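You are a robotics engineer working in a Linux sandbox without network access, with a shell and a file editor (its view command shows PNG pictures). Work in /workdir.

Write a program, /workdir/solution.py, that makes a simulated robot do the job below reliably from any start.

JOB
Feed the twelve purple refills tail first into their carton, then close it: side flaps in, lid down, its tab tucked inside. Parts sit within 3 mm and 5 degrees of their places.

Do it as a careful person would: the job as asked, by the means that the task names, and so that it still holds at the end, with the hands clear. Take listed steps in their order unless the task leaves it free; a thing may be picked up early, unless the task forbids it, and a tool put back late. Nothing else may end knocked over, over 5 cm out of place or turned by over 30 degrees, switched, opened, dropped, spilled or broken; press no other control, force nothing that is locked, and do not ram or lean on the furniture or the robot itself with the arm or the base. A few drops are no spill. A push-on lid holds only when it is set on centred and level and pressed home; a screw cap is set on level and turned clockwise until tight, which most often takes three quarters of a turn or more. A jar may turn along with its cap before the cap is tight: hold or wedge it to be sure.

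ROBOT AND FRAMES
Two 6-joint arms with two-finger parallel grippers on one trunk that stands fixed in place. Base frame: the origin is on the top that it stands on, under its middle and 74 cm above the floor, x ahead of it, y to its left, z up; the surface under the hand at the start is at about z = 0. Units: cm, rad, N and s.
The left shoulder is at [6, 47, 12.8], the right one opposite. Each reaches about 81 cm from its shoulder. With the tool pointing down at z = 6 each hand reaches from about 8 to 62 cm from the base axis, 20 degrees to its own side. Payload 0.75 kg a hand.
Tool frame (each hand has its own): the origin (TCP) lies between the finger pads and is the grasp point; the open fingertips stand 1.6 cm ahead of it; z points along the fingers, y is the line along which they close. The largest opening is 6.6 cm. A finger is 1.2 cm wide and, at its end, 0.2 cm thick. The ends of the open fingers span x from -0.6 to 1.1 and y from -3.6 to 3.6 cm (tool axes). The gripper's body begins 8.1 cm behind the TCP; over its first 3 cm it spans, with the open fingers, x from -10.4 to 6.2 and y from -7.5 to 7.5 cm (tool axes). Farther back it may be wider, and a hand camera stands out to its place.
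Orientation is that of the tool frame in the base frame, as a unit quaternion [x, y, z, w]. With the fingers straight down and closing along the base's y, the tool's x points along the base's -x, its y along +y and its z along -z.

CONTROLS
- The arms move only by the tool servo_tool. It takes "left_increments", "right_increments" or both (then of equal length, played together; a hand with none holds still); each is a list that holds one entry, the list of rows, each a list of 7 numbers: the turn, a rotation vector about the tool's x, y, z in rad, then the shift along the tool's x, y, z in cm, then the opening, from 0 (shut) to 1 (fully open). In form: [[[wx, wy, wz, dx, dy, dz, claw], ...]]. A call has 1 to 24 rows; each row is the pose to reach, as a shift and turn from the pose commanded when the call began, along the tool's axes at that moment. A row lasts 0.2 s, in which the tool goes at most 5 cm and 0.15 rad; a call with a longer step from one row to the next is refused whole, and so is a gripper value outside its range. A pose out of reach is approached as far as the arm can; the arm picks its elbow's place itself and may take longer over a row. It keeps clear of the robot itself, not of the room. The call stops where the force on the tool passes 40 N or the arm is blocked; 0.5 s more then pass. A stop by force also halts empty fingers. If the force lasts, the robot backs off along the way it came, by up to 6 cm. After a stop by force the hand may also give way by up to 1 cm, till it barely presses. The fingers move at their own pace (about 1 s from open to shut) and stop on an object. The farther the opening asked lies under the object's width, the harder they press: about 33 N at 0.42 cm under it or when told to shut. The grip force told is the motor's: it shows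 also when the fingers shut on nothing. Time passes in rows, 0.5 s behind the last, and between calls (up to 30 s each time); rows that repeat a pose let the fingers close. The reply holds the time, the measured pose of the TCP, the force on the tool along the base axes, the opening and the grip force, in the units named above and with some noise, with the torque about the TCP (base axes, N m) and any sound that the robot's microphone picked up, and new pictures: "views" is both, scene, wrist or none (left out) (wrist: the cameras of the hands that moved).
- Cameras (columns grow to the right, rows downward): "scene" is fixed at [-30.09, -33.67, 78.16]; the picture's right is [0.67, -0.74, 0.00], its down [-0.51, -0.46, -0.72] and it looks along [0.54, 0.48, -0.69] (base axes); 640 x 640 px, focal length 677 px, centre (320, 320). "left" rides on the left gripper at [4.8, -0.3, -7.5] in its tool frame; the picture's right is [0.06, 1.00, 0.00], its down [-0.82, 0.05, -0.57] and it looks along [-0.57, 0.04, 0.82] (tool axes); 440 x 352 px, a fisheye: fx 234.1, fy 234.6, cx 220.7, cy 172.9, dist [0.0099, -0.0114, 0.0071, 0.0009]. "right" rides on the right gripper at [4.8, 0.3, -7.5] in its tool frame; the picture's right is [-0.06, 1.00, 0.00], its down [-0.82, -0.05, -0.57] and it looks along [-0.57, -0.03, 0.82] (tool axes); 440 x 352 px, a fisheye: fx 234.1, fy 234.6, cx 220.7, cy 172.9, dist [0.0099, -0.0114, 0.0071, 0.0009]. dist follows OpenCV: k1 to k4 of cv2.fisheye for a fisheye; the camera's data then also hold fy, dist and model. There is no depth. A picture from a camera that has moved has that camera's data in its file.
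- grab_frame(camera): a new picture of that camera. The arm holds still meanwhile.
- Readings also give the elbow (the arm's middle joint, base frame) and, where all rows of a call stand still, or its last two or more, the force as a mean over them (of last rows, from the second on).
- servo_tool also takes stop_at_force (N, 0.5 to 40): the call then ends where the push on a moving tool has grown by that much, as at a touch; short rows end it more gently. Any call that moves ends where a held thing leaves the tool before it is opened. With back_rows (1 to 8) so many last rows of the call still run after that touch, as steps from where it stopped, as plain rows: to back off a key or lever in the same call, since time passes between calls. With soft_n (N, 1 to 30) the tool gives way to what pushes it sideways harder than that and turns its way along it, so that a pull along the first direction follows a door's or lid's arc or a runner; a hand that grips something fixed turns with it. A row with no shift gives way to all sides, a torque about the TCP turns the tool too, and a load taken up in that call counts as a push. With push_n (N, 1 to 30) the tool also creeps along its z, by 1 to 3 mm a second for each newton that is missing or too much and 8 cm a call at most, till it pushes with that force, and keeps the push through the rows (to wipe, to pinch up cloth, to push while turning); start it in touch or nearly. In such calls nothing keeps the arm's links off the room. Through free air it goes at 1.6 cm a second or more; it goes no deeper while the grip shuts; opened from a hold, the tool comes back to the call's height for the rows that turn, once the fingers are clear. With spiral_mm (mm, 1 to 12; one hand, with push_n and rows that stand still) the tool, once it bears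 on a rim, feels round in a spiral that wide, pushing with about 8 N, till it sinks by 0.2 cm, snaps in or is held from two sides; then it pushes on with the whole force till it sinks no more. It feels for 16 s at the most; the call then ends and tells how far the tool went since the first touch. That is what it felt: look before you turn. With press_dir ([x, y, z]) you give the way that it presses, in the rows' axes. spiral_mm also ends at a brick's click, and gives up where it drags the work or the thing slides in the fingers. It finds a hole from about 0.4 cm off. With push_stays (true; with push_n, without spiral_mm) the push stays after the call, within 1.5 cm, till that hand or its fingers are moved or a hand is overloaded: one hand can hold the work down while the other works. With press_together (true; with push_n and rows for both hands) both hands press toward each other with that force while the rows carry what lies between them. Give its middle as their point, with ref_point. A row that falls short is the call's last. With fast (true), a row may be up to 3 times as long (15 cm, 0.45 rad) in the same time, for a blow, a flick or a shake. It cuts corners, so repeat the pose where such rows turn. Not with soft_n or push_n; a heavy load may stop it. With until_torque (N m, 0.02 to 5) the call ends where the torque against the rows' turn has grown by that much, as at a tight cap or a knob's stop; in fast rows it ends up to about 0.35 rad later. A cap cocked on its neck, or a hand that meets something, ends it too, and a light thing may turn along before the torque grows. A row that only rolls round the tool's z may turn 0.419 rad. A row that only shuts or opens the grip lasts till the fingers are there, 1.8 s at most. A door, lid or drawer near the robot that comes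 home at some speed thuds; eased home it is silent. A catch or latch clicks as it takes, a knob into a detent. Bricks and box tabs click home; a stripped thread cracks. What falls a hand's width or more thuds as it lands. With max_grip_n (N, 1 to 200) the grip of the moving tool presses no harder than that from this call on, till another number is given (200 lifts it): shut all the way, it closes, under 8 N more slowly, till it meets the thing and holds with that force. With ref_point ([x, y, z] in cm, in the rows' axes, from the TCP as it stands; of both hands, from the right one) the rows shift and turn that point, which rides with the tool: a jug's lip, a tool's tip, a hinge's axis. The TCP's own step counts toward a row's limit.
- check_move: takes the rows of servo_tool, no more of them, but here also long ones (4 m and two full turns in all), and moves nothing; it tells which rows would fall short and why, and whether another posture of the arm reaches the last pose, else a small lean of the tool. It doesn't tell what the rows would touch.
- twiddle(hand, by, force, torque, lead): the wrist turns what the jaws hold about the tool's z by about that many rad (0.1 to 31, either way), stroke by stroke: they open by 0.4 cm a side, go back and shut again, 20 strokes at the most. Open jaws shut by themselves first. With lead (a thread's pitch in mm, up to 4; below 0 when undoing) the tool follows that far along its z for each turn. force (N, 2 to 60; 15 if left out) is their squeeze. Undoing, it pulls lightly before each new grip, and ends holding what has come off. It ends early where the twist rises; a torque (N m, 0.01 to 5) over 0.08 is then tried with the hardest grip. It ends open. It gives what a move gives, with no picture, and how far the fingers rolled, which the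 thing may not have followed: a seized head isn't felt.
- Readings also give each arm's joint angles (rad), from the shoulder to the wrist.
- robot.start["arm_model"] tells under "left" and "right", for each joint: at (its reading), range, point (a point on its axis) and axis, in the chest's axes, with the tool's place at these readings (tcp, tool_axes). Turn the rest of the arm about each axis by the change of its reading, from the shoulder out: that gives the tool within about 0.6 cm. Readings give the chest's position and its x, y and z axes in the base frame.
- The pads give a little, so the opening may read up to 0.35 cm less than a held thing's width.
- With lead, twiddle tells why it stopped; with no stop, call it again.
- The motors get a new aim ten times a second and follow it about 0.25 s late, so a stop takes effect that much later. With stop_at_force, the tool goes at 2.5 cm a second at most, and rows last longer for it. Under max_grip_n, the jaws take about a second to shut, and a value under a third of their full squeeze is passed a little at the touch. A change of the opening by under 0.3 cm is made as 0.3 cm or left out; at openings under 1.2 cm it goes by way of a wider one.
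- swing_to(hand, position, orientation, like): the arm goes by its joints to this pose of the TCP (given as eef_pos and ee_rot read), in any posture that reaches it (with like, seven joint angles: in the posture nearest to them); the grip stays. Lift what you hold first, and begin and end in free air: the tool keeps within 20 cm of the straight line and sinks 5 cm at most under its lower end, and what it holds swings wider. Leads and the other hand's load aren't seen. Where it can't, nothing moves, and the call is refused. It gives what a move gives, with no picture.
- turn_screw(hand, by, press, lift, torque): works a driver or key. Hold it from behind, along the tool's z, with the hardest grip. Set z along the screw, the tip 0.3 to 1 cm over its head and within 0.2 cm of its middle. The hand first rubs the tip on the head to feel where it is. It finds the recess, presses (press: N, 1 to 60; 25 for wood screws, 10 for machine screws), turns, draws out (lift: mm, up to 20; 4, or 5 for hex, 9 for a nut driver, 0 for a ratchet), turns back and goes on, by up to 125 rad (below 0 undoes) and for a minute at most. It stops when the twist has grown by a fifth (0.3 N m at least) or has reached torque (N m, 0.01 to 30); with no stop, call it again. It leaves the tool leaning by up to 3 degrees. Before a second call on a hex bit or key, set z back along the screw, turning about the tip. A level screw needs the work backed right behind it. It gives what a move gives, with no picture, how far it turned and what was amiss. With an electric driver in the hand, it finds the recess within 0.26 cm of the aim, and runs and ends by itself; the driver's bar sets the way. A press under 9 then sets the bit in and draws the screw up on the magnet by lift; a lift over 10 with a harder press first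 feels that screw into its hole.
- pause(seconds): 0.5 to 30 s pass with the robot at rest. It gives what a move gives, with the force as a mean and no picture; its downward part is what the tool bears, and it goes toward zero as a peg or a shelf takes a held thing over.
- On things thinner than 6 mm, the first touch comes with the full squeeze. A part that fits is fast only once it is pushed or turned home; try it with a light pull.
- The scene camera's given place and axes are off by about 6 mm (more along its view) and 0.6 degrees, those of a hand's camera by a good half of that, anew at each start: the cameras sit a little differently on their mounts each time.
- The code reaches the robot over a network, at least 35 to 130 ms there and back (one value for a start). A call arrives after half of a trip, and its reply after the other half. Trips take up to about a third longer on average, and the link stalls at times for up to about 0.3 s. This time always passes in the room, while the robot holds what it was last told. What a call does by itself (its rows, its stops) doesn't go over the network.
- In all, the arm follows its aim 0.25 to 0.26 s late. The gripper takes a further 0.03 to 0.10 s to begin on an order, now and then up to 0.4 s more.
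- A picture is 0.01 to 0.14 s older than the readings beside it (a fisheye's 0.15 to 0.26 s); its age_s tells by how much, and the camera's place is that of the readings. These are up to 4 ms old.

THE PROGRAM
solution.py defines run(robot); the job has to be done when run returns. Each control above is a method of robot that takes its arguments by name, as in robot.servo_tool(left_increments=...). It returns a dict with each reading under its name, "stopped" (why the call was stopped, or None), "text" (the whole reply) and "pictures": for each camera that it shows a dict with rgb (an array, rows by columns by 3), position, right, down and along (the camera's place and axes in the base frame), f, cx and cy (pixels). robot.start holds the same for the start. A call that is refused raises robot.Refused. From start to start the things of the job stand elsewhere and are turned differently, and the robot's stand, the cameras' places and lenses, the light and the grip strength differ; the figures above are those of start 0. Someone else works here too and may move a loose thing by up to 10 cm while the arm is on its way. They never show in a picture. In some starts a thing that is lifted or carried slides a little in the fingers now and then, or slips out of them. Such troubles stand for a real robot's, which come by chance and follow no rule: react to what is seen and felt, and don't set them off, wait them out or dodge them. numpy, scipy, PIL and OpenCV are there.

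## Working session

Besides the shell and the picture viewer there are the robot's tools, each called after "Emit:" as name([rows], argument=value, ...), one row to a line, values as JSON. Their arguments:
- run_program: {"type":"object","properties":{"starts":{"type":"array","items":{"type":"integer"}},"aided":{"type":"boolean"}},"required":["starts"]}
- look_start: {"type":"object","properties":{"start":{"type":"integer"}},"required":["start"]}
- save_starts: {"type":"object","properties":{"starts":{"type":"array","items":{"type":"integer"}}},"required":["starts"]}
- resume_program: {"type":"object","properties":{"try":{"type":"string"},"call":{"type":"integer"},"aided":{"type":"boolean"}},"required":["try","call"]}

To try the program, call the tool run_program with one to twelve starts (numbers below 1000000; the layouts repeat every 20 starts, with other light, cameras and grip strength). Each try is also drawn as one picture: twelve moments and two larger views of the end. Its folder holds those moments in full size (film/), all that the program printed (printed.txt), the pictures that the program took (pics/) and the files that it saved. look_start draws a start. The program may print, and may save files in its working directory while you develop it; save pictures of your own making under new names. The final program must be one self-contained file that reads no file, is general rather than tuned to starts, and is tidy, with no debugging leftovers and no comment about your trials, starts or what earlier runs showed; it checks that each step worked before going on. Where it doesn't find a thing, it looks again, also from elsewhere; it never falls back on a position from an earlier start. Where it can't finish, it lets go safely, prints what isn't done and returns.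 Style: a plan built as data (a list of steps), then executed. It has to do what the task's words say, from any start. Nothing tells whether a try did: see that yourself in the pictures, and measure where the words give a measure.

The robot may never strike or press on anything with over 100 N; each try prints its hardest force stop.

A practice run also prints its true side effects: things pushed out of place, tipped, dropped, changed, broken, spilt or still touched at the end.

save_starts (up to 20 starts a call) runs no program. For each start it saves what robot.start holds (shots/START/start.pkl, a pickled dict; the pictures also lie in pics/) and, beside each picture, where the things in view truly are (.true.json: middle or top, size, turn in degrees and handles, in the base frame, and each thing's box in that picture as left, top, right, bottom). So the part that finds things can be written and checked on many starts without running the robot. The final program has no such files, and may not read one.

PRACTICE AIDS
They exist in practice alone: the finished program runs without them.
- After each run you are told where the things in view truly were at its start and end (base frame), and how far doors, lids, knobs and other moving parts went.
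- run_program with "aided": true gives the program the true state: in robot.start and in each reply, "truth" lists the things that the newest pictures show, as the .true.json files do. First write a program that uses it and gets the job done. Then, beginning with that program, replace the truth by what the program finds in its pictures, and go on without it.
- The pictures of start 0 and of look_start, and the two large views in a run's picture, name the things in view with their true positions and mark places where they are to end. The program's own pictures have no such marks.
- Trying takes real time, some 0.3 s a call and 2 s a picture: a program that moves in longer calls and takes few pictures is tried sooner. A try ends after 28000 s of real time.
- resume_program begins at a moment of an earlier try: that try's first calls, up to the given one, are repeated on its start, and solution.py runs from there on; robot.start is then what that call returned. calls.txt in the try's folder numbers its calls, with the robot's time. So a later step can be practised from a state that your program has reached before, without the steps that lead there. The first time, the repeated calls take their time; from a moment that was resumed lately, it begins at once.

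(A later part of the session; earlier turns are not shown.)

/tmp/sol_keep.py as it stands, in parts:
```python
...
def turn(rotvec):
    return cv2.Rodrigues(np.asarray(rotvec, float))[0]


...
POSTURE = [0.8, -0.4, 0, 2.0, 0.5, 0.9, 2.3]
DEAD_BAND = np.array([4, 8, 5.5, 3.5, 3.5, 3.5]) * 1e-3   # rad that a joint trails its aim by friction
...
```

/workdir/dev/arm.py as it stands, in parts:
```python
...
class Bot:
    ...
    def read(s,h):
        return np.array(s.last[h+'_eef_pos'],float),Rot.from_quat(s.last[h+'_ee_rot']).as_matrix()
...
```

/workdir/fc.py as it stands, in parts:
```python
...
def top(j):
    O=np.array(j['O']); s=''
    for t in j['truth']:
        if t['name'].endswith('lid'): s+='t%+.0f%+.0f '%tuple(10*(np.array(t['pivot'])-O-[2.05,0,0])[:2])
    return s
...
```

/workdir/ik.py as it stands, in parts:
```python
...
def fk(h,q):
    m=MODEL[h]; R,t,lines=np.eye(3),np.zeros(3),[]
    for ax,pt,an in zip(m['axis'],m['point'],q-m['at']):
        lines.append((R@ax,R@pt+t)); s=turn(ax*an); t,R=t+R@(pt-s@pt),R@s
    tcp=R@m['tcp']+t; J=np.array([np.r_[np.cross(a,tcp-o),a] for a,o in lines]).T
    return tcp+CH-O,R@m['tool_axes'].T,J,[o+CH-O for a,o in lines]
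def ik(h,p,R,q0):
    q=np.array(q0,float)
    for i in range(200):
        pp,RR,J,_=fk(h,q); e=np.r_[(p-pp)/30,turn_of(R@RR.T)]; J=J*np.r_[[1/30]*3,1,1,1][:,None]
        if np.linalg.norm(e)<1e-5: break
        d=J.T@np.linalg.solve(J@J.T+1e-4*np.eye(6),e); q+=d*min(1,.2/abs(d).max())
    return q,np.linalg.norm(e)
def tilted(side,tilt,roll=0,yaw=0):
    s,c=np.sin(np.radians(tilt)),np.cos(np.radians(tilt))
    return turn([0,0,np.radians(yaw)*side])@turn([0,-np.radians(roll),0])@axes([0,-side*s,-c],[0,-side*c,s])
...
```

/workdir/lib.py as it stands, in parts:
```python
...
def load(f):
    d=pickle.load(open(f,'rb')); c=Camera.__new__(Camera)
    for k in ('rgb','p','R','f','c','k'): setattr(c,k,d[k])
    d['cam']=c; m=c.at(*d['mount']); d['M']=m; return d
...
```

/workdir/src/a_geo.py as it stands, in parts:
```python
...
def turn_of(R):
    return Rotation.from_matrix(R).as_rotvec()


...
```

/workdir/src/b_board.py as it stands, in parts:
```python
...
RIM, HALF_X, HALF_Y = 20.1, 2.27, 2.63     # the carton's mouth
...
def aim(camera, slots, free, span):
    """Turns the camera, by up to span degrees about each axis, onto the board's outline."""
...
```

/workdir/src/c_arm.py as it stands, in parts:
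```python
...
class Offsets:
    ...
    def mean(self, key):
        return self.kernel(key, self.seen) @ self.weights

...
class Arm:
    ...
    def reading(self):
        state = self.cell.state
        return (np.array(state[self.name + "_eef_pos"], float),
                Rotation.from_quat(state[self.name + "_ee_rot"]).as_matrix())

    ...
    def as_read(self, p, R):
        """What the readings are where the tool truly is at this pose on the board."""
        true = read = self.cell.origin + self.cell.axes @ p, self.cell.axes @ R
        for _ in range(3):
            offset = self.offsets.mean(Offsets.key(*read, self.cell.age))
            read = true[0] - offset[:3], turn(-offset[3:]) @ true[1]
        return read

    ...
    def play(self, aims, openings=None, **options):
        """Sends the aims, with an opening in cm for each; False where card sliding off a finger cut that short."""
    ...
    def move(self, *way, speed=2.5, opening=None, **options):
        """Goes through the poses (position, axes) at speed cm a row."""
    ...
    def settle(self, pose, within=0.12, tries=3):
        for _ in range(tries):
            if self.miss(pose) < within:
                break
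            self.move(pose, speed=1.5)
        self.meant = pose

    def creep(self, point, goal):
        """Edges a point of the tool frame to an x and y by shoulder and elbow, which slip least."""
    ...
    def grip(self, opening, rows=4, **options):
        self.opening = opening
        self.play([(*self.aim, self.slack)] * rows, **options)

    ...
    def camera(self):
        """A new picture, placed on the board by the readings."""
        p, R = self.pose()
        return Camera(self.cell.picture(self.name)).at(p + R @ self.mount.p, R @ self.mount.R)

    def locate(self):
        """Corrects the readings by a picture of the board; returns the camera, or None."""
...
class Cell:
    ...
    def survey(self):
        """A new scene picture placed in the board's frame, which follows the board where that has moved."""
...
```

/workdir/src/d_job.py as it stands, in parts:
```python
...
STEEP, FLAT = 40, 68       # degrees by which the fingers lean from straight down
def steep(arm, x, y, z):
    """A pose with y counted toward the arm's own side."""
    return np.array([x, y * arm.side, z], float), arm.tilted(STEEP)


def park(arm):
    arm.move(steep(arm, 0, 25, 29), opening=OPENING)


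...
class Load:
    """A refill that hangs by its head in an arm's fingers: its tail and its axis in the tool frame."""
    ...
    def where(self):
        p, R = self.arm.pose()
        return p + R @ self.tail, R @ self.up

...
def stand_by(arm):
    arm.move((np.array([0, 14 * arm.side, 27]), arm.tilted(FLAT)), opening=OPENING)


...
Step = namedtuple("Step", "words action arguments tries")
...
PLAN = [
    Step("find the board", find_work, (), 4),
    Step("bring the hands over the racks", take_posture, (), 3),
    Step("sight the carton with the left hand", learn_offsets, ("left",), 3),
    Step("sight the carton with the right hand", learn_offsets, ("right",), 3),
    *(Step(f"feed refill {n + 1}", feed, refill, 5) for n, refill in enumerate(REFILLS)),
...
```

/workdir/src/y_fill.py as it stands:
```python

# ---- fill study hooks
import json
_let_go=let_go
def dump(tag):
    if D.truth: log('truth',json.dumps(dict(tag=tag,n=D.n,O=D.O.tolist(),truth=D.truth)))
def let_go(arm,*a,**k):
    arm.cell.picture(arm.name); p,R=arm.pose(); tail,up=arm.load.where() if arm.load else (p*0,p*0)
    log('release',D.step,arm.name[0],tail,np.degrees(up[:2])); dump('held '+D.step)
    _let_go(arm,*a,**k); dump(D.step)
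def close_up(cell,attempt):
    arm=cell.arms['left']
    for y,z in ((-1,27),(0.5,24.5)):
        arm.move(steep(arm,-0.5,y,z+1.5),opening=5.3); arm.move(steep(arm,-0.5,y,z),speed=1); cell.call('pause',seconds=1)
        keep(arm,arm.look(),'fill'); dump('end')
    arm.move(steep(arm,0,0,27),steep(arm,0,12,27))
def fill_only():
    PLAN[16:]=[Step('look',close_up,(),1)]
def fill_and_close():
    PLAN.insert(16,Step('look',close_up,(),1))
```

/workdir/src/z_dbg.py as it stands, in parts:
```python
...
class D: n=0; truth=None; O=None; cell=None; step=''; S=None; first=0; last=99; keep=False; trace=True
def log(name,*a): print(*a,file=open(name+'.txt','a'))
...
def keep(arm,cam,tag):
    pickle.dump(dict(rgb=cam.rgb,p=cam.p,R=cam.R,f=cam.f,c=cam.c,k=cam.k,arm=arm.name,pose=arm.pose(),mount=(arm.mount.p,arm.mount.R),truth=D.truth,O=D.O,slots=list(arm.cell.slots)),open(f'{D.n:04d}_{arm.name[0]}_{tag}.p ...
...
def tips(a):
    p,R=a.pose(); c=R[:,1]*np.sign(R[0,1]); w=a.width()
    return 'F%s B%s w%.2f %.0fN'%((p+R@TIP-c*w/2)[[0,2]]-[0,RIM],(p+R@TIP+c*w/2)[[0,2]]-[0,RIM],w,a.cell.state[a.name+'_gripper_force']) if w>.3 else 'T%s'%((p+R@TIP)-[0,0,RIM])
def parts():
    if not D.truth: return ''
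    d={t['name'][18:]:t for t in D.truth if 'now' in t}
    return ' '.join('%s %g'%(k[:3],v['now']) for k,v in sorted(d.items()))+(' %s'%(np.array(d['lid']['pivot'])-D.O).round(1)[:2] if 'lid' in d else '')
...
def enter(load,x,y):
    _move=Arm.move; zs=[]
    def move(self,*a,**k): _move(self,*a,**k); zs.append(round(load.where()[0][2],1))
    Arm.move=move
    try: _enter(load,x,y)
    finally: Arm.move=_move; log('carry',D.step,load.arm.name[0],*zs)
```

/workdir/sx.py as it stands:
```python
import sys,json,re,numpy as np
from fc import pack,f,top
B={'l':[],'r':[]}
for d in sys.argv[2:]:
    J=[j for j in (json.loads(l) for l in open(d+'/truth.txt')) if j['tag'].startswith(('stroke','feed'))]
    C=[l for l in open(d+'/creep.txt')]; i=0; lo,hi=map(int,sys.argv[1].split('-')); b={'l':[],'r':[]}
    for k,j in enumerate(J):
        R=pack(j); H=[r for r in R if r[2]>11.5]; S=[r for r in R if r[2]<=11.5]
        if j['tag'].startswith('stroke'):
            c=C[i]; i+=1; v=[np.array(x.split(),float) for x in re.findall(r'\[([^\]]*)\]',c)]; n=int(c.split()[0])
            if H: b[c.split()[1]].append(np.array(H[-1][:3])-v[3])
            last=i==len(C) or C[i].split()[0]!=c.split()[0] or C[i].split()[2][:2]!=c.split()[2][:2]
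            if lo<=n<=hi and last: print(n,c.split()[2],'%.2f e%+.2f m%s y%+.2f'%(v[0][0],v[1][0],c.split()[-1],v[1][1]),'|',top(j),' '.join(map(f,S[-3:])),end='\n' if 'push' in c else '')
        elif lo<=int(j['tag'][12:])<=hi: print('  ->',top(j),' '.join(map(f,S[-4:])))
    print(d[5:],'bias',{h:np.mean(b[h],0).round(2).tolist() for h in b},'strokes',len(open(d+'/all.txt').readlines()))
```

```bash
cd /workdir; cat src/e41.py; ls -d runs/059* runs/060* runs/076* runs/077*; python3 fc.py steps runs/059_start1021; cat runs/060_start1021/ob.txt 2>/dev/null | cut -c1-150 | head -50; tail -22 runs/060_start1021/solution.py
```

```text
GRASP=19.2; TWIST=1.0; SIDE=1.27; STAG=0.1
DEPTH=20.55-GRASP
def _pose(self, tail, lean=0.0):
    R = turn([0,0,-np.radians(TWIST)]) @ turn([0, np.radians(lean), 0]) @ axes([0, 0, 1], [0, 1, 0]) @ axes(self.up, self.arm.tilted(STEEP)[1]).T
    return np.asarray(tail, float) - R @ self.tail, R
Load.pose=_pose
def creep(self, load, goal, lean, within):
    used=[0,2,5]
    for i in range(16):
        tail,up = load.where()
        gap = np.r_[goal - tail[:2], 15*(np.radians(lean)-up[0])]
        log('creep',D.step,i,gap)
        if (abs(gap) < within).all():
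            break
        J = self.jacobian(self.joints())[:, used]
        motion = self.cell.axes.T @ (J[:3] + np.cross(J[3:].T, self.reading()[1] @ load.tail).T)
        change = np.linalg.solve(np.vstack([motion[:2], 15*(self.cell.axes.T @ J[3:])[1]]), gap)
        change = np.where(abs(change) > [0.0007,0.001,0.002], np.clip(change, -np.array([.003,.003,.008]), [.003,.003,.008]), 0)
        if not change.any(): break
        slack = self.slack.copy()
        slack[used] = np.where(change, DEAD_BAND[used] * np.sign(change), slack[used])
        step = J @ (change + 0.3 * (slack - self.slack)[used])
        self.play([(self.aim[0] + step[:3], turn(step[3:]) @ self.aim[1], slack)] * 2)
def edge(self, load, x):
    for i in range(14):
        tail,up=load.where(); gap=x-tail[0]; log('creep',D.step,'edge',i,np.r_[gap,tail[1],np.degrees(up[0])])
        if gap<0.035: break
        J=self.jacobian(self.joints())[:,0]
        rate=(self.cell.axes.T@(J[:3]+np.cross(J[3:],self.reading()[1]@load.tail)))[0]
        change=min(gap*0.8,0.12)/rate
        slack=self.slack.copy(); slack[0]=DEAD_BAND[0]*np.sign(change)
        step=J*(change+0.5*(slack-self.slack)[0])
        self.play([(self.aim[0]+step[:3],turn(step[3:])@self.aim[1],slack)]*2)
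def lower(load, x, y, corner):
    arm = load.arm; height=corner-LENGTH+DEPTH; lean=0.9 if x>1.3 else 0.2
    mouth, low, out = load.where()[0][0], max(x - 0.55, -1.85), np.sign(y)
    middle = mouth + (low - mouth) * (0.5 if low < mouth else 0.3)
    arm.move(load.pose([mouth, 0.9 * out, 17]), load.pose([middle, 1.05 * out, 14]),
             load.pose([low, 1.15 * out, 8]), load.pose([low, 1.15 * out, height + 0.9], lean), speed=0.8)
    arm.locate(); dump('down')
    load.bring([low, 1.15 * out, height], [0.25, 0.2, 0.15], 3, 0.4, lean)
    arm.locate(); dump('bring')
    creep(arm,load, [max(x - 0.4, -1.95), SIDE*out], lean, [.14,.07,.08])
    arm.cell.picture(arm.name); dump('creep')
    edge(arm,load,x)
def _lg(arm, tight):
    arm.load = None
    arm.grip(0.8)
    p, R = arm.pose()
    arm.move((p + [0, 0, 2.5], R), speed=1)
    arm.move(steep(arm, 0, 0, 26), opening=5.3)
    arm.locate()
    arm.move(steep(arm, 0, 12, 27))
_let_go=_lg
_lg2=let_go
def let_go(arm,tight):
    _lg2(arm,False)
    if any(t['name']=='purple ink refill' and t['tilt']>93 and abs(t['centre'][1]-D.O[1])<4 for t in D.truth): raise KeyboardInterrupt
_run2=run
def run(robot):
    try: _run2(robot)
    except KeyboardInterrupt: print('toppled forward at',D.step)
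X=lambda n:[1.53,.95,.33,-.31,-.95,-1.59][n//2]+STAG*(1-2*(n%2))
PLAN[4:16]=[Step(f"feed refill {n + 1}", feed, (("left","right")[n%2], max(-1.8,min(-0.2,X(n)-0.7)), X(n), [21.4,20.3,19.75,19.75,19.75,20.25][n//2]), 1) for n in range(12)]
def put_back(arm): pass
fill_only()
runs/059_start1021
runs/059_start1626
runs/059_start3013
runs/060_start1021
runs/076_start1021
runs/077_start1021
059_start1021
  1 t+0-1 1.9L3/2-1
  2 t+0+1 2.0L1/2+0 1.6R2/1-1
  3 t+0-1 2.0L3/1-2 1.7R1/1+0 1.2L3|0+2
  4 t+0+1 2.0L1/1-2 1.7R2/1+0 1.2L1|0+0 0.8R3|0-2
  5 t+0+0 2.0L2/1-2 1.7R1/1+0 1.4L2/2+1 1.1R2/2-1 0.4L0|0+3
  6 t+0+1 2.0L1/1-3 1.8R2/1+0 1.4L2/1+0 1.2R3/2-1 0.8L-1/2+1 0.5R0/3-6
  7 t+0-1 2.0L3/1-4 1.8R1/1+1 1.5L3/1+0 1.2R2/2+0 0.9L1/2+0 0.5R-2/2-2 -0.1L2|0+0
  8 t+0+1 2.0L1/1-4 1.8R2/1+1 1.5L2/1+0 1.3R3/2+0 0.9L-1/2+0 0.6R0/2-2 -0.2L0|0+1 -0.5R3/1-3
  9 t+0-1 2.0L3/1-5 1.8R1/1+2 1.5L4/1+0 1.3R2/2+0 0.9L1/2-1 0.5R-2/2-2 0.1L2/1-2 -0.1R2/2-5 -0.7L2|0+1
  10 t+0+0 2.0L2/1-5 1.8R2/1+1 1.4L2/1-1 1.3R3/2-1 0.9L0/2-1 0.5R0/2-2 0.1L1/2-3 -0.1R3/2-5 -0.8L1|0+0 -1.2R3|0-1
  11 t-0-1 2.0L3/1-4 1.7R1/1+2 1.4L3/1+0 1.2R2/2+1 0.9L1/2+0 0.5R-1/2-1 0.1L2/2-2 -0.1R2/2-4 -0.5L2/2+2 -0.8R2/3+1 -1.1L2/3+4
  12 t-0+0 1.9L2|0-2 1.7R2|0-16 1.3L2|0-4 1.1R3|0+0 0.7L0|0-1 0.4R0|0-1 -0.1L1|0-3 -0.3R3|0-2 -0.7L1|0+3 -1.0R3|0+5 -1.3L2|0-1 -1.8R3|0-1
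504 creased T[-0.37 -1.2   0.27] | lef 116.5 lid 120.5 rig 8.1 tuc 12 [2. 0.] UUUUUUUUUUUU f [1. 0. 4.]
506 lifted T[-0.45 -1.54  2.14] | lef 116.5 lid 120.4 rig 46.3 tuc 12 [2. 0.] UUUUUUUUUUUU f [-1.  1. -5.]
    D.truth=list(T.values()); dump(tag)
    log('ob',D.n,tag,tips(arm),'|',parts(),packline(),'f',np.array(arm.cell.state[arm.name+'_wrist_force']).round(0))
def edge(arm,x,y,h,opening=0.0,roll=0,tilt=70): return fingertip(arm,arm.tilted(tilt,roll),x,y,h,opening)
def crease(cell,attempt):
    R=cell.arms['right']
    fold_flap(cell,0,'right',-0.3,0.0,10); R.glide(flat(R,-0.3,1.3,0.1),pressing=True); ob(R,'creased')
    R.glide(flat(R,-0.3,1.6,2.2),pressing=True); ob(R,'lifted'); stand_by(R)
def clamp(cell,attempt):
    R=cell.arms['right']; L=cell.arms['left']
    pose=(np.array([0,-1.3,16.3]),R.tilted(70))
    R.move((np.array([0,-9,21]),pose[1]),(np.array([0,-6,17.3]),pose[1])); R.locate(); R.move(pose,speed=.7); R.locate(); R.settle(pose,.1,4); R.creep(np.zeros(3),pose[0][:2])
    L.move(steep(L,0,0,27),opening=5.3); L.look(); ob(L,'open '+str(R.pose()[0]))
    R.grip(4.2,10,max_grip_n=5); ob(L,'clamped %s %.2f %.1fN'%(R.pose()[0],R.width(),cell.state['right_gripper_force']))
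def flaps(cell,attempt):
    L=cell.arms['left']; state_of(cell,18)
    fold_flap(cell,0,'left',-0.6,OPENING,16); at=lambda y,h:edge(L,-0.6,y,h,OPENING,14,69)
    L.glide(at(1.3,0.1),OPENING,pressing=True); ob(L,'creased')
    L.glide(at(1.3,2.2),OPENING,pressing=True); ob(L,'lifted')
    L.move(at(-1.9,2.0),speed=.6); L.locate(); L.settle(at(-1.9,1.8)); ob(L,'over')
    for h in (1.3,.9,.45): L.glide(at(-1.9,h),OPENING,pressing=True); ob(L,'both %.1f'%h)
    state_of(cell,19)
PLAN[16:]=[Step('crease',crease,(),1),Step('clamp',clamp,(),1),Step('flaps',flaps,(),1)]
```

```bash
cd /workdir; python3 sx.py 1-12 runs/091_start1021 runs/091_start1384 | cut -c1-190; cat runs/059*/printed.txt runs/076*/printed.txt | tail -8 | cut -c1-200
```

```text
1 go2 0.98 e-0.06 m-0.04 y-0.05 | t+0+0    -> t+0+0  1.6L2/4+0
2 push5 1.33 e+0.06 m0.06 y-0.02 | t+0+0  1.9L2/2+0
2 go4 0.79 e-0.02 m-0.00 y+0.03 | t+0+1  1.8L1|0-12  -> t+0+1  2.0L1/1+0 1.4R2/4+0
3 push2 0.97 e+0.03 m0.03 y-0.04 | t+0+1  2.0L1/1+0 1.6R3/2+0
3 go0 0.38 e-0.08 m-0.08 y+0.02 | t+0+1  2.0L1/1+0 1.6R3/2+0  -> t+0+1  2.0L1/1+0 1.6R3/2+0 1.1R2/3+0
4 push7 0.55 e+0.00 m0.00 y-0.03 | t+0+1  2.0L1/1+0 1.6R3/2+0 1.2R2/2+1
4 go0 0.19 e+0.01 m0.01 y+0.02 | t+0+1  2.0L1/1+0 1.6R3/2+0 1.2R2/2+1  -> t+0+1  2.0L1/1+0 1.6R3/2+0 1.2R2/2+1 0.8L1/3+0
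5 go3 0.22 e-0.02 m-0.02 y-0.02 | t+0+1  1.6R3/2+0 1.2R2/2+2 0.9L1/2+0  -> t+0+1  1.6R3/2+0 1.2R2/2+2 0.9L1/2+0 0.4L2/2+0
6 go1 -0.37 e-0.02 m-0.02 y+0.00 | t+0+1  1.2R2/2+2 0.9L1/2+0 0.4L2/2+0  -> t+0+1  1.2R2/2+2 0.9L1/2+0 0.4L2/2+0 0.1R2/3+0
7 go2 -0.34 e-0.01 m-0.01 y+0.04 | t+0+1  1.0L1/2+0 0.5L2/2-1 0.3R3/2-2  -> t+0+1  1.1L2/1+4 0.6R3/1-8 0.4L2/1-3 0.0R2/2-3
8 go0 -1.11 e-0.04 m-0.04 y-0.02 | t+0+1  0.6R3/1-8 0.4L2/1-3 0.0R2/2-3  -> t+0+1  0.6R3/1-8 0.4L2/1-3 0.1R2/2-3 -0.5L1/4+0
9 go8 -1.08 e+0.03 m0.03 y+0.05 | t-0+0  0.4L3/1-2 0.0R1/2-2 -0.3L2/2+0  -> t-0+0  0.4L3/1-2 0.0R1/2-2 -0.3L2/2+0 -0.8L2/3+1
10 go1 -1.52 e+0.10 m0.23 y-0.03 | t-0+0  0.0R1/2-2 -0.3L2/2+0 -0.8L2/2+0  -> t-0+0  0.0R1/2-2 -0.3L2/2+0 -0.8L2/2+0 -1.1R1/2+0
11 go6 -1.64 e+0.02 m0.02 y-0.04 | t-0+0  -0.3L3/2-1 -0.8L2/2-4 -0.9R2/2-4  -> t-0+0  -0.3L3/2-1 -0.8L2/2-4 -0.9R2/2-4 -1.3R1/2-1
12 go1 -2.06 e-0.01 m0.05 y-0.04 | t-0+0  -0.6R2/2-9 -0.9L3/2-16 -1.2R2/2+2  -> t-0+0  -0.6R2/2-9 -0.9L3/2-16 -1.2R2/2+1 -1.9L3/1+0
091_start1021 bias {'l': [0.01, -0.08, 0.02], 'r': [-0.06, 0.11, -0.06]} strokes 57
1 go0 0.98 e+0.06 m0.06 y+0.04 | t+0+0    -> t-0+0  1.7L1/3+0
2 push1 1.33 e-0.01 m-0.01 y-0.11 | t-0+0  1.9L1/2+0
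2 go0 0.79 e+0.01 m0.01 y+0.06 | t-0-1  1.9L2/2+0  -> t-0-1  1.9L2/2+0 1.4R2/4+0
3 push9 0.97 e+0.06 m0.06 y+0.03 | t-0-1  1.9L2/1-2 1.6R2/2+0
3 go1 0.38 e-0.02 m0.12 y-0.04 | t-0-1  1.9L2/1-1 1.6R2/2+0  -> t-0-1  1.9L2/1-1 1.6R2/2+0 1.0R0/4+0
4 push6 0.55 e-0.02 m-0.02 y+0.00 | t-0+1  1.8L0/1-2 1.6R4/2+0 1.1R2/2+1
4 go0 0.19 e+0.04 m0.04 y+0.01 | t-0+0  1.8L0/1-2 1.6R3/2-1 1.1R1/2+1  -> t-0+0  1.8L0/1-2 1.6R3/2-1 1.1R1/2+1 0.8L2/3+1
5 go4 0.22 e-0.10 m0.02 y+0.02 | t-0+0  1.6R3/1+0 1.1R1/1+5 0.9L2/2+1  -> t-0+0  1.6R3/1+0 1.1R1/1+5 0.9L2/2+1 0.1L2|0+1
6 go0 -0.37 e-0.03 m-0.03 y+0.01 | t-0+0  1.1R1/1+5 0.9L2/2+1 0.2L2/1+0  -> t-0+0  1.1R1/1+5 0.9L2/2+1 0.1L2|0+0 -0.3R2|0+0
7 go6 -0.34 e-0.02 m-0.02 y+0.03 | t-0+0  1.0L2/2+1 0.5L2/2-2 0.2R2/2+0  -> t-0+0  1.0L2/2+1 0.5L2/2-2 0.2R2/2+0 -0.5R1|0+0
8 go0 -1.11 e+0.05 m0.05 y-0.05 | t-0+0  0.5L2/2-2 0.2R2/2+0 -0.3R1/1+0  -> t-0+0  0.5L2/2-2 0.2R2/2+0 -0.3R1/1+0 -0.7L2/1+1
9 go5 -1.08 e+0.05 m0.05 y-0.05 | t-0+0  0.4R2/2+1 -0.2R1/2+5 -0.3L2/2+5  -> t-0+0  0.3R2/2-2 -0.2R1/2+5 -0.3L2/2+5 -0.8L1/2+6
10 go5 -1.52 e+0.11 m0.19 y+0.07 | t-0+1  -0.2R2/2+5 -0.3L2/2+5 -0.8L0/2+3  -> t-0+1  -0.2R2/2+5 -0.3L2/2+5 -0.8L0/2+3 -1.1R3/2-1
11 go6 -1.64 e+0.03 m0.03 y-0.03 | t-0+1  -0.2R2/2+7 -0.8L1/2-5 -0.9R3/3-5  -> t-0+1  -0.2R2/2+7 -0.8L1/2-5 -0.9R3/3-5 -1.4R1/3-6
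12 go5 -2.06 e-0.02 m0.10 y-0.06 | t-0+1  -0.7R4/2+0 -0.8L2/2-1 -1.2R0/3+6  -> t-0+1  -0.7R4/2-1 -0.8L2/2-1 -1.2R0/3+6 -1.6L1/3+0
091_start1384 bias {'l': [0.02, -0.02, -0.04], 'r': [-0.06, 0.03, -0.04]} strokes 63
lef 116.5 lid 120.6 rig 118.1 tuc 12 [2. 0.]
toppled forward at feed refill 1
feed refill 10: the refill's tail has caught at the mouth
Not done: feed refill 10; feed refill 11; feed refill 12; look
lef 113.9 lid 120.5 rig 118.1 tuc 12 [ 2.1 -0.1]
[626] STOP fake stopped in row 5 (left hand): the held thing left the tool; the comman
Done: twelve refills are in the carton, and it is closed.
lef 39.4 lid 86 rig 39.3 tuc 58.2 [2.1 0. ]
```

```bash
cd /workdir; ls -d runs/07[6-8]*; for d in runs/077* runs/078*; do grep -E "astride|push|back" $d/ob.txt | cut -c1-170 | head -20; done; python3 - <<'E'
import sys
exec(open('/workdir/lib.py').read())
print(open('/workdir/ik.py').read())
E
```

```text
runs/076_start1021
runs/077_start1021
runs/078_start1021
688 astride ...... -0.47 lef 1.4 lid 0 rig 1.4 tuc 83 [2. 0.] F[-3.37 -0.5 ] B[ 3.2  -0.54] w6.57 0N
690 push 1.7 444545 0.17 lef 1.4 lid 0 rig 1.4 tuc 83.1 [2.5 0. ] F[-1.86 -1.01] B[ 4.71 -1.04] w6.57 0N
692 back 223333 -0.08 lef 1.4 lid 0 rig 1.4 tuc 83.2 [2. 0.] F[-2.92 -0.81] B[ 3.65 -0.72] w6.57 0N
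694 push -1.7 ..1121 -0.22 lef 1.5 lid 0 rig 1.5 tuc 83.2 [1.6 0. ] F[-4.7  -0.69] B[ 1.86 -0.68] w6.57 0N
696 back 122232 -0.02 lef 1.5 lid 0.1 rig 1.5 tuc 83.4 [2.1 0. ] F[-3.72 -0.81] B[ 2.85 -0.87] w6.57 0N
698 push 1.7 444555 0.20 lef 1.5 lid 0.1 rig 1.5 tuc 83.4 [2.6 0. ] F[-1.87 -0.73] B[ 4.7  -0.76] w6.57 0N
700 back 223334 -0.07 lef 1.5 lid 0.1 rig 1.5 tuc 83.6 [2. 0.] F[-2.72 -0.82] B[ 3.85 -0.73] w6.57 0N
702 push -1.5 .11222 -0.17 lef 1.5 lid 0.1 rig 1.5 tuc 83.5 [1.6 0. ] F[-4.64 -0.65] B[ 1.93 -0.66] w6.57 0N
704 back 122333 -0.02 lef 1.5 lid 0.1 rig 1.5 tuc 83.5 [2.1 0. ] F[-3.69 -0.74] B[ 2.88 -0.78] w6.57 0N
706 push 1.3 223334 0.07 lef 1.5 lid 0.1 rig 1.5 tuc 83.5 [2.3 0. ] F[-2.12 -0.78] B[ 4.45 -0.77] w6.57 0N
708 back 223334 -0.03 lef 1.5 lid 0.1 rig 1.5 tuc 83.5 [2. 0.] F[-2.91 -0.83] B[ 3.65 -0.76] w6.57 0N
710 push -1.3 112232 -0.12 lef 1.5 lid 0.1 rig 1.5 tuc 83.4 [1.8 0. ] F[-4.47 -0.64] B[ 2.1  -0.62] w6.57 1N
712 back 223233 0.02 lef 1.5 lid 0.1 rig 1.5 tuc 83.4 [2.1 0. ] F[-3.62 -0.82] B[ 2.95 -0.9 ] w6.57 0N
714 push 1.2 223334 0.07 lef 1.5 lid 0.1 rig 1.5 tuc 83.4 [2.2 0. ] F[-2.23 -0.8 ] B[ 4.34 -0.84] w6.57 0N
716 back 223334 -0.03 lef 1.5 lid 0.1 rig 1.5 tuc 83.4 [2. 0.] F[-2.91 -0.72] B[ 3.66 -0.64] w6.57 0N
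718 push -1.1 122333 -0.10 lef 1.5 lid 0.1 rig 1.5 tuc 83.4 [1.9 0. ] F[-4.39 -0.8 ] B[ 2.18 -0.81] w6.57 0N
720 back 223334 0.00 lef 1.5 lid 0.1 rig 1.5 tuc 83.3 [2. 0.] F[-3.56 -0.64] B[ 3.01 -0.7 ] w6.57 0N
exec(open('/workdir/lib.py').read())
S0=pickle.load(open('/workdir/shots/0/start.pkl','rb'))
MODEL={h:{k:np.array(v) for k,v in S0['arm_model'][h].items()} for h in('left','right')}
CH=np.array(S0['chest position']); O=np.array([18.8,.5,0])
def fk(h,q):
    m=MODEL[h]; R,t,lines=np.eye(3),np.zeros(3),[]
    for ax,pt,an in zip(m['axis'],m['point'],q-m['at']):
        lines.append((R@ax,R@pt+t)); s=turn(ax*an); t,R=t+R@(pt-s@pt),R@s
    tcp=R@m['tcp']+t; J=np.array([np.r_[np.cross(a,tcp-o),a] for a,o in lines]).T
    return tcp+CH-O,R@m['tool_axes'].T,J,[o+CH-O for a,o in lines]
def ik(h,p,R,q0):
    q=np.array(q0,float)
    for i in range(200):
        pp,RR,J,_=fk(h,q); e=np.r_[(p-pp)/30,turn_of(R@RR.T)]; J=J*np.r_[[1/30]*3,1,1,1][:,None]
        if np.linalg.norm(e)<1e-5: break
        d=J.T@np.linalg.solve(J@J.T+1e-4*np.eye(6),e); q+=d*min(1,.2/abs(d).max())
    return q,np.linalg.norm(e)
def tilted(side,tilt,roll=0,yaw=0):
    s,c=np.sin(np.radians(tilt)),np.cos(np.radians(tilt))
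    return turn([0,0,np.radians(yaw)*side])@turn([0,-np.radians(roll),0])@axes([0,-side*s,-c],[0,-side*c,s])
if __name__=='__main__':
    q=np.array(S0['right_joint angles']); p,R,_,_=fk('right',q); print(p+O,S0['right_eef_pos'],Rotation.from_matrix(R).as_quat(),S0['right_ee_rot'])
    for tilt,roll,yaw in [(40,0,0),(55,0,0),(72,0,0),(72,20,0),(72,35,0),(40,-20,0),(40,-40,0),(40,20,0),(40,40,0),(30,40,0),(30,60,0),(40,0,30),(40,0,60),(40,0,90),(55,0,90),(65,0,90),(65,0,70),(65,0,50),(90,0,70),(40,0,-30),(60,0,-30),(80,0,-30)]:
        R=tilted(-1,tilt,roll,yaw); p=np.array([0,-1,20.3])-R@TIP; q=np.array(POSTURE)
        for t in np.linspace(.1,1,10): q,e=ik('right',p,tilted(-1,40+(tilt-40)*t,roll*t,yaw*t),q)
        print(tilt,roll,yaw,q,round(e,4),'wrist',fk('right',q)[3][5],'z',R[:,2])
grep: runs/077_start1021/ob.txt: No such file or directory
```

```bash
cd /workdir; cat > t51.py <<'E'
exec(open('ik.py').read().split("if __name__")[0])
for h,side in (('left',1),('right',-1)):
    R0=tilted(side,40); tail=R0.T@(np.array([0,-.85*side,1.3-19.35]))*[1,0,1]
    def pose(t,lean):
        R=turn([0,np.radians(lean),0])@R0; return np.array(t,float)-R@tail,R
    q0=np.array(POSTURE)*([-1,1,1,1,-1,1,-1] if side==1 else 1)
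    def Q(t,l):
        q,e=ik(h,*pose(t,l),q0); return q
    base=np.array([0,-1.15*side,3.7]); q=Q(base,-2); q0=q; print(h,q)
    for name,d,l in (('x-.9',[-.9,0,0],0),('out.3',[0,-.3*side,0],0),('z-4.5',[0,0,-4.5],0),('lean-1',[0,0,0],-1)):
        print(name,(1000*(Q(base+d,-2+l)-q))[[0,1,3,4,5,6]].round(0))
    p,R,J,_=fk(h,q); M=J[:3]+np.cross(J[3:].T,R@tail).T
    print('tail per dead band'); print(M[:,[0,1,3,4,5,6]]*DEAD_BAND); print(np.degrees(J[3:,[0,1,3,4,5,6]]*DEAD_BAND))
E
python3 t51.py; head -30 runs/091_start1021/all.txt
```

```text
left [ 1.24  0.02  0.    1.75  0.28  0.72 -3.63]
x-.9 [ 24.  -9.  11. -21.  -8.  34.]
out.3 [  3.   9. -11.  -3.   1.   5.]
z-4.5 [   0.   38.  108.   59. -139.  -74.]
lean-1 [ 15.  -6.   8. -31. -12.  24.]
tail per dead band
[[-0.19 -0.02 -0.07 -0.1  -0.06 -0.04]
 [-0.05  0.07  0.2  -0.04  0.1  -0.  ]
 [-0.   -0.39 -0.24  0.01 -0.04 -0.  ]]
[[ 0.    0.43  0.3  -0.06  0.18 -0.01]
 [ 0.    0.15  0.1   0.19  0.07  0.13]
 [-0.23  0.   -0.    0.04 -0.05  0.15]]
right [1.25 0.05 0.   1.71 0.27 0.73 2.67]
x-.9 [ 23.  -9.  11. -20.  -8.  33.]
out.3 [  3.   9. -12.  -3.   2.   5.]
z-4.5 [   0.   37.  108.   55. -139.  -70.]
lean-1 [ 15.  -6.   8. -31. -12.  23.]
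tail per dead band
[[-0.19 -0.02 -0.07 -0.1  -0.05 -0.04]
 [ 0.05 -0.07 -0.2   0.04 -0.1  -0.  ]
 [ 0.   -0.4  -0.24  0.01 -0.04 -0.  ]]
[[ 0.   -0.44 -0.3   0.06 -0.18  0.01]
 [ 0.    0.14  0.1   0.19  0.07  0.13]
 [ 0.23  0.    0.   -0.04  0.05 -0.15]]
1 l 0 [-0.05 -0.13  0.14] [-0.32  0.1  -0.17]
1 l 1 [-0.08 -0.13 -0.03] [-0.32  0.1  -0.16]
1 l 2 [-0.06 -0.05  0.1 ] [-0.16  0.11  0.01]
2 r 0 [ 0.08  0.01 -0.01] [-0.17  0.05 -0.34]
2 r 1 [-0.02 -0.01  0.04] [0.01 0.08 0.1 ]
2 r 2 [0.02 0.05 0.05] [0.09 0.   0.07]
2 r 3 [0.03 0.01 0.02] [0.01 0.08 0.1 ]
2 r 4 [-0.02  0.13 -0.01] [0.12 0.13 0.21]
2 r 5 [ 0.13 -0.02 -0.09] [ 0.09 -0.15  0.04]
2 r 0 [-0.02 -0.17 -0.28] [-0.29 -0.14 -0.01]
2 r 1 [-0.05 -0.08  0.01] [-0.08  0.03  0.15]
2 r 2 [-0.11  0.08  0.02] [0.15 0.17 0.03]
2 r 3 [-0.07  0.12  0.08] [ 0.08  0.09 -0.01]
2 r 4 [-0.02  0.03 -0.01] [ 0.21  0.12 -0.08]
3 r 0 [ 0.07  0.01 -0.  ] [-0.02 -0.25 -0.33]
3 r 1 [-0.02 -0.04  0.03] [-0.2  -0.02  0.01]
3 r 2 [ 0.12 -0.04 -0.01] [-0.22 -0.22 -0.  ]
3 r 0 [-0.08  0.02  0.08] [0.03 0.13 0.06]
4 l 0 [0.05 0.15 0.06] [ 0.21 -0.18 -0.1 ]
4 l 1 [ 0.    0.07 -0.04] [ 0.13  0.11 -0.04]
4 l 2 [ 0.04  0.   -0.03] [-0.05  0.15  0.04]
4 l 3 [-0.02 -0.03  0.01] [-0.05  0.14  0.04]
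4 l 4 [-0.01 -0.   -0.05] [-0.05  0.14  0.04]
4 l 5 [-0.02 -0.08  0.08] [-0.05  0.14  0.04]
4 l 6 [ 0.03 -0.07 -0.01] [-0.12 -0.09  0.13]
4 l 7 [ 0.07 -0.03  0.03] [-0.12 -0.03  0.24]
4 l 0 [0.01 0.02 0.08] [ 0.06 -0.    0.  ]
5 l 0 [ 0.01  0.05 -0.02] [ 0.18 -0.24  0.05]
5 l 1 [ 0.02  0.07 -0.04] [0.06 0.02 0.03]
5 l 2 [ 0.03  0.04 -0.1 ] [-0.03 -0.17 -0.24]
```

```bash
cd /workdir; cat > src/e68.py <<'E'
GRASP=19.35
def pick(arm):
    slot = next((slot for slot in arm.cell.slots if slot[1] * arm.side > 0), None)
    x, y = slot[0], abs(slot[1])
    over, head = steep(arm, x, y + 0.85, 22.3), steep(arm, x, y + 0.85, GRASP)
    arm.move(steep(arm, x, y, 26), over, opening=2.6)
    arm.cell.survey()
    arm.look()
    arm.settle(over, 0.3, 1)
    arm.move(head, speed=1.2)
    arm.settle(head, 0.15, 2)
    arm.look()
    arm.grip(0, 5)
    arm.load = Load(arm, slot)
    p, R = arm.pose()
    arm.cell.slots.remove(slot)
    arm.move((p + [0, 0, 6], R), speed=1.2)
def led(arm,pose):
    p,R=arm.as_read(*pose); lead=np.mean(arm.leads[-5:],0)
    return p+lead[:3],turn(lead[3:])@R
Goal=namedtuple('Goal','x y z lean push')
def way(load,g):
    arm=load.arm; out=-arm.side
    goal=np.array([g.x+BIAS[arm.name],g.y*out+BIASY[arm.name],g.z])
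    def at(t,u):
        x=min(goal[0]+.9*t,max(goal[0],1.85)); z=g.z+4.5*u
        return load.pose([x,goal[1]-.3*out*t*(not g.push),z],min(g.lean,np.degrees((1.68-x)/(RIM-z))))
    return goal,at
def error(load,g):
    goal,at=way(load,g); return load.where()[0]-goal,np.degrees(turn_of(load.arm.pose()[1]@at(0,0)[1].T))
def stroke(load,g,prev):
    arm=load.arm; goal,at=way(load,g); slack=DEAD_BAND*[1,1,1,1,-1,-1]
    rows=[]
    if prev is not None:
        was=way(load,prev)[1]; rows=[was(.6,0),was(1.2,0),was(1.2,.5)] if prev.push else [was(.6,.25),was(1.2,.6)]
        a,b=was(1.2,1)[0],at(1,1)[0]; k=2+int(abs(a-b)[1]/.25)
        rows+=[(a+(b-a)*(i+1)/k,at(1,1)[1]) for i in range(k)]+[at(1,1)]*2
    rows+=[at(t,t) for t in (.8,.6,.4,.2,0,0,0)]
    arm.play([(*led(arm,r),slack) for r in rows])
    p,R=arm.reading()
    if not g.push: arm.leads.append(np.r_[arm.aim[0]-p,turn_of(arm.aim[1]@R.T)])
def note(load,g,tag):
    arm=load.arm; arm.locate(); dump('stroke %s'%D.step[12:]); tail,up=load.where(); e,off=error(load,g)
    log('creep',D.step[12:],arm.name[0],tag,way(load,g)[0],e+[0,0,0],off,tail+9*up,'max 0')
def lower(load,n):
    arm=load.arm; out=-arm.side; mouth=load.where()[0]; G=goals(n); prev=None
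    first=not hasattr(arm,'leads'); trial=Goal(.2,.5,5.5,-1,False); g=trial if first else G[0]
    arm.move(load.pose([*mouth[:2],17]),way(load,g)[1](1,1),speed=1)
    if first:
        p,R=arm.reading(); arm.leads=[np.r_[arm.aim[0]-p,turn_of(arm.aim[1]@R.T)]]
        for i in range(4): stroke(load,trial,prev); arm.leads=arm.leads[i==0:]; prev=trial
        arm.locate()
    for g in G:
        for i in range(20):
            stroke(load,g,prev); prev=g
            for look in (0,1):
                e,off=error(load,g)
                bad=max(e[0]-.1,0)*20 if g.push else max(abs(e[1])/.035,abs(e[2])/.3,abs(off).max()/.4,abs(e[0])/(.15 if n<11 else .07))
                good=bad<1+.06*i or g.push and i>=2
                if look or not (good or i==0): break
                note(load,g,('push' if g.push else 'go')+str(i))
            log('all',D.step[12:],arm.name[0],'push' if g.push else 'go',i,e,off)
            if good: break
def _lg(arm, tight):
    arm.load = None; before=arm.pose()
    arm.grip(0.6)
    p, R = arm.pose(); log('all','   opened',p-before[0],np.degrees(turn_of(R@before[1].T)))
    arm.move((p + [0, 0, 2.0], R), speed=1)
    arm.move(steep(arm, -.3, 0, 26.5),opening=5.3)
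    keep(arm,arm.locate() or arm.camera(),'fill')
    arm.move(steep(arm, 0, 12, 27))
_let_go=_lg
def feed(cell, attempt, hand, n):
    arm = cell.arms[hand]; other,=[a for a in cell.arms.values() if a is not arm]
    if abs(other.pose()[0][1]) < 22: park(other)
    if arm.load is None: pick(arm)
    enter(arm.load, min(1.62,max(.3,C[n]+1)), (.4 if n%2 else -.6) * arm.side)
    lower(arm.load, n)
    let_go(arm, False)
BIAS={'left':-.02,'right':.07}; BIASY={'left':.06,'right':-.06}
C=[-2.15+.22*((n+1)//2)+.41*(n//2) for n in range(12)]
OVER=.12; Y=1.15
def goals(n):
    G=[Goal(C[n-1]+.41-OVER,-.6 if n%2 else .8,5.5 if n%2 else 4.5,.2,True)] if n else []
    return G+[Goal(C[n]+.8,Y,3.7,-2.2,False) if n<10 else Goal(C[n]+.65,Y,3.7,-1.9,False) if n==10 else Goal(C[n]+.27,Y,3.7,-.3,False)]
PLAN[4:16]=[Step(f"feed refill {n + 1}", feed, (("left","right","right","left")[n%4], n), 3) for n in range(12)]
def put_back(arm): pass
def tip_back(cell,attempt):
    arm=cell.arms['left']; at=lambda x,y,z:(np.array([x,y,z],float),arm.tilted(FLAT))
    stand_by(arm); arm.look(); arm.move(at(0,7,20.5)); arm.locate(); arm.move(at(0,5,19.5),at(0,1.8,18.4),speed=1); arm.locate(); arm.settle(at(0,1.8,18.4),.2)
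    arm.move(at(1.9,1.8,18.4),speed=.15); arm.locate(); dump('tipped'); log('ob',tips(arm),parts(),cell.state['left_wrist_force'])
    arm.move(at(0,1.8,18.4),speed=.15); arm.move(at(0,7,20.5),speed=1); stand_by(arm); arm.move(steep(arm,0,10,28))
PLAN[16:]=[Step('look',close_up,(),1),Step('tip',tip_back,(),1),Step('look again',close_up,(),1)]
E
./mk.sh a_geo.py b_board.py c_arm.py d_job.py z_dbg.py y_fill.py e68.py; python3 -c "import solution"
cat > sy.py <<'E'
import sys,json,re,numpy as np
from fc import f,top,pack as _p
pack=lambda j:_p(j)[::-1]
B={'l':[],'r':[]}
for d in sys.argv[2:]:
    J=[j for j in (json.loads(l) for l in open(d+'/truth.txt')) if j['tag'].startswith(('stroke','feed'))]
    C=[l for l in open(d+'/creep.txt')]; i=0; lo,hi=map(int,sys.argv[1].split('-')); b={'l':[],'r':[]}
    for k,j in enumerate(J):
        R=pack(j); H=[r for r in R if r[2]>11.5]; S=[r for r in R if r[2]<=11.5]
        if j['tag'].startswith('stroke'):
            c=C[i]; i+=1; v=[np.array(x.split(),float) for x in re.findall(r'\[([^\]]*)\]',c)]; n=int(c.split()[0])
            if H and 'go' in c: b[c.split()[1]].append(np.array(H[-1][:3])-v[3])
            last=i==len(C) or C[i].split()[0]!=c.split()[0] or C[i].split()[2][:2]!=c.split()[2][:2]
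            if lo<=n<=hi and last: print(n,c.split()[2],'e%+.2f y%+.2f'%(v[1][0],v[1][1]),*((top(j),'held%+.1f'%(H[-1][0]-v[3][0]),' '.join(map(f,S[-2:]))) if 'push' in c else ()),end=' | ')
        elif lo<=int(j['tag'][12:])<=hi: print('->',top(j),' '.join(map(f,S[-3:])))
    print(d[5:],'bias',{h:np.mean(b[h],0).round(2).tolist() for h in b},'strokes',len([l for l in open(d+'/all.txt') if 'opened' not in l]))
    for j in (json.loads(l) for l in open(d+'/truth.txt')):
        if j['tag'] in('tipped','feed refill 12'): print(j['tag'][:4],top(j),' '.join(map(f,pack(j))))
E
```

```text
(no output)
```

Emit:
run_program(starts=[1021,1384], aided=true)

```text
start 1021: the program ran to its end; ended at 593 s after 431 calls; force stops 0; side effects: none; picture: runs/092_start1021/film.png
truly, at the start (base frame, cm): purple ink refill middle [14.8, 14.0, 10.3], turned 180.0 degrees; purple ink refill middle [22.8, 14.0, 10.3], turned 180.0 degrees; purple ink refill middle [14.8, 18.5, 10.3], turned 180.0 degrees; purple ink refill middle [22.8, 18.5, 10.3], turned 180.0 degrees; purple ink refill middle [14.8, 23.0, 10.3], turned 180.0 degrees; purple ink refill middle [22.8, 23.0, 10.3], turned 180.0 degrees; purple ink refill middle [14.8, -13.0, 10.3], turned 180.0 degrees; purple ink refill middle [22.8, -13.0, 10.3], turned 180.0 degrees; purple ink refill middle [14.8, -17.5, 10.3], turned 180.0 degrees; purple ink refill middle [22.8, -17.5, 10.3], turned 180.0 degrees; purple ink refill middle [14.8, -22.0, 10.3], turned 180.0 degrees; purple ink refill middle [22.8, -22.0, 10.3], turned 180.0 degrees; purple ink carton tuck tab middle [23.4, 0.5, 24.1], turned to 12.0 degrees (shut 100.0, open 0.0); purple ink carton lid middle [22.0, 0.5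, 21.7], turned to 122.0 degrees (shut 0.0, open 150.0); purple ink carton left flap middle [19.0, 3.6, 21.1], turned to 112.0 degrees (shut 0.0, open 140.0); purple ink carton right flap middle [19.0, -2.7, 21.0], turned to 118.0 degrees (shut 0.0, open 140.0)
truly, at the end (base frame, cm): purple ink refill middle [18.8, -0.7, 10.5], turned 2.0 degrees; purple ink refill middle [20.0, -0.2, 10.5], turned 0.0 degrees; purple ink refill middle [17.5, -0.7, 10.5], turned 5.0 degrees; purple ink refill middle [18.1, -0.7, 10.5], turned -2.0 degrees; purple ink refill middle [20.6, -0.7, 10.5], turned -171.0 degrees; purple ink refill middle [16.9, -0.7, 10.5], turned 0.0 degrees; purple ink refill middle [18.8, 1.8, 10.5], turned 0.0 degrees; purple ink refill middle [19.2, 1.8, 10.5], turned -3.0 degrees; purple ink refill middle [17.5, 1.8, 10.5], turned 1.0 degrees; purple ink refill middle [18.1, 1.8, 10.5], turned -12.0 degrees; purple ink refill middle [20.6, 1.8, 10.5], turned -168.0 degrees; purple ink refill middle [16.8, 1.8, 10.5], turned -9.0 degrees; purple ink carton left flap middle [18.9, 3.6, 21.1], turned to 112.1 degrees (shut 0.0, open 140.0); purple ink carton tuck tab middle [23.2, 0.6, 24.3], turned to 12.0 degrees (shut 100.0, open 0.0); purple ink carton lid middle [21.9, 0.6, 21.7], turned to 119.3 degrees (shut 0.0, open 150.0); purple ink carton right flap middle [18.9, -2.6, 21.0], turned to 118.1 degrees (shut 0.0, open 140.0)
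truly, parts that move: purple ink carton tuck tab turns from 100 (shut) to 0 (open) degrees: 12 at the start, 12 to 12 on the way, 12 at the end; purple ink carton lid turns from 0 (shut) to 150 (open) degrees: 122 at the start, 119.3 to 122 on the way, 119.3 at the end; purple ink carton left flap turns from 0 (shut) to 140 (open) degrees: 112 at the start, 112 to 112.1 on the way, 112.1 at the end; purple ink carton right flap turns from 0 (shut) to 140 (open) degrees: 118 at the start, 118 to 118.1 on the way, 118.1 at the end
feed refill 12: the refill's tail has caught at the mouth
feed refill 12: the refill's tail has caught at the mouth
Done: twelve refills are in the carton, and it is closed.
lef 112.1 lid 119.3 rig 118.1 tuc 12 [2.  0.1]

start 1384: the program ran to its end; ended at 602 s after 429 calls; force stops 0; side effects: none; picture: runs/092_start1384/film.png
truly, at the start (base frame, cm): purple ink refill middle [14.8, 14.0, 10.3], turned -180.0 degrees; purple ink refill middle [22.8, 14.0, 10.3], turned -180.0 degrees; purple ink refill middle [14.8, 18.5, 10.3], turned -180.0 degrees; purple ink refill middle [22.8, 18.5, 10.3], turned -180.0 degrees; purple ink refill middle [14.8, 23.0, 10.3], turned -180.0 degrees; purple ink refill middle [22.8, 23.0, 10.3], turned -180.0 degrees; purple ink refill middle [14.8, -13.0, 10.3], turned -180.0 degrees; purple ink refill middle [22.8, -13.0, 10.3], turned -180.0 degrees; purple ink refill middle [14.8, -17.5, 10.3], turned -180.0 degrees; purple ink refill middle [22.8, -17.5, 10.3], turned -180.0 degrees; purple ink refill middle [14.8, -22.0, 10.3], turned -180.0 degrees; purple ink refill middle [22.8, -22.0, 10.3], turned -180.0 degrees; purple ink carton tuck tab middle [23.4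, 0.5, 24.1], turned to 12.0 degrees (shut 100.0, open 0.0); purple ink carton lid middle [22.0, 0.5, 21.7], turned to 122.0 degrees (shut 0.0, open 150.0); purple ink carton right flap middle [19.0, -2.7, 21.0], turned to 118.0 degrees (shut 0.0, open 140.0); purple ink carton left flap middle [18.9, 3.6, 21.1], turned to 112.0 degrees (shut 0.0, open 140.0)
truly, at the end (base frame, cm): purple ink refill middle [19.4, -0.6, 10.5], turned -168.0 degrees; purple ink refill middle [20.3, -0.6, 10.5], turned 179.0 degrees; purple ink refill middle [18.1, -0.6, 10.5], turned -172.0 degrees; purple ink refill middle [18.8, -0.7, 10.5], turned 179.0 degrees; purple ink refill middle [20.8, -0.6, 10.5], turned 180.0 degrees; purple ink refill middle [17.4, -0.7, 10.5], turned 179.0 degrees; purple ink refill middle [19.4, 1.8, 10.5], turned -178.0 degrees; purple ink refill middle [20.0, 1.8, 10.5], turned 179.0 degrees; purple ink refill middle [18.2, 1.8, 10.5], turned -180.0 degrees; purple ink refill middle [18.7, 1.6, 10.5], turned 171.0 degrees; purple ink refill middle [16.9, 1.8, 10.5], turned 180.0 degrees; purple ink refill middle [17.5, 1.7, 10.5], turned 168.0 degrees; purple ink carton left flap middle [18.9, 3.6, 21.1], turned to 112.1 degrees (shut 0.0, open 140.0); purple ink carton tuck tab middle [23.2, 0.6, 24.2], turned to 12.0 degrees (shut 100.0, open 0.0); purple ink carton lid middle [21.9, 0.6, 21.7], turned to 120.0 degrees (shut 0.0, open 150.0); purple ink carton right flap middle [18.9, -2.6, 21.0], turned to 118.1 degrees (shut 0.0, open 140.0)
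truly, parts that move: purple ink carton tuck tab turns from 100 (shut) to 0 (open) degrees: 12 at the start, 12 to 12 on the way, 12 at the end; purple ink carton lid turns from 0 (shut) to 150 (open) degrees: 122 at the start, 119.8 to 122 on the way, 120 at the end; purple ink carton right flap turns from 0 (shut) to 140 (open) degrees: 118 at the start, 118 to 118.1 on the way, 118.1 at the end; purple ink carton left flap turns from 0 (shut) to 140 (open) degrees: 112 at the start, 112 to 112.1 on the way, 112.1 at the end
Done: twelve refills are in the carton, and it is closed.
lef 112.1 lid 120 rig 118.1 tuc 12 [2.  0.1]
```

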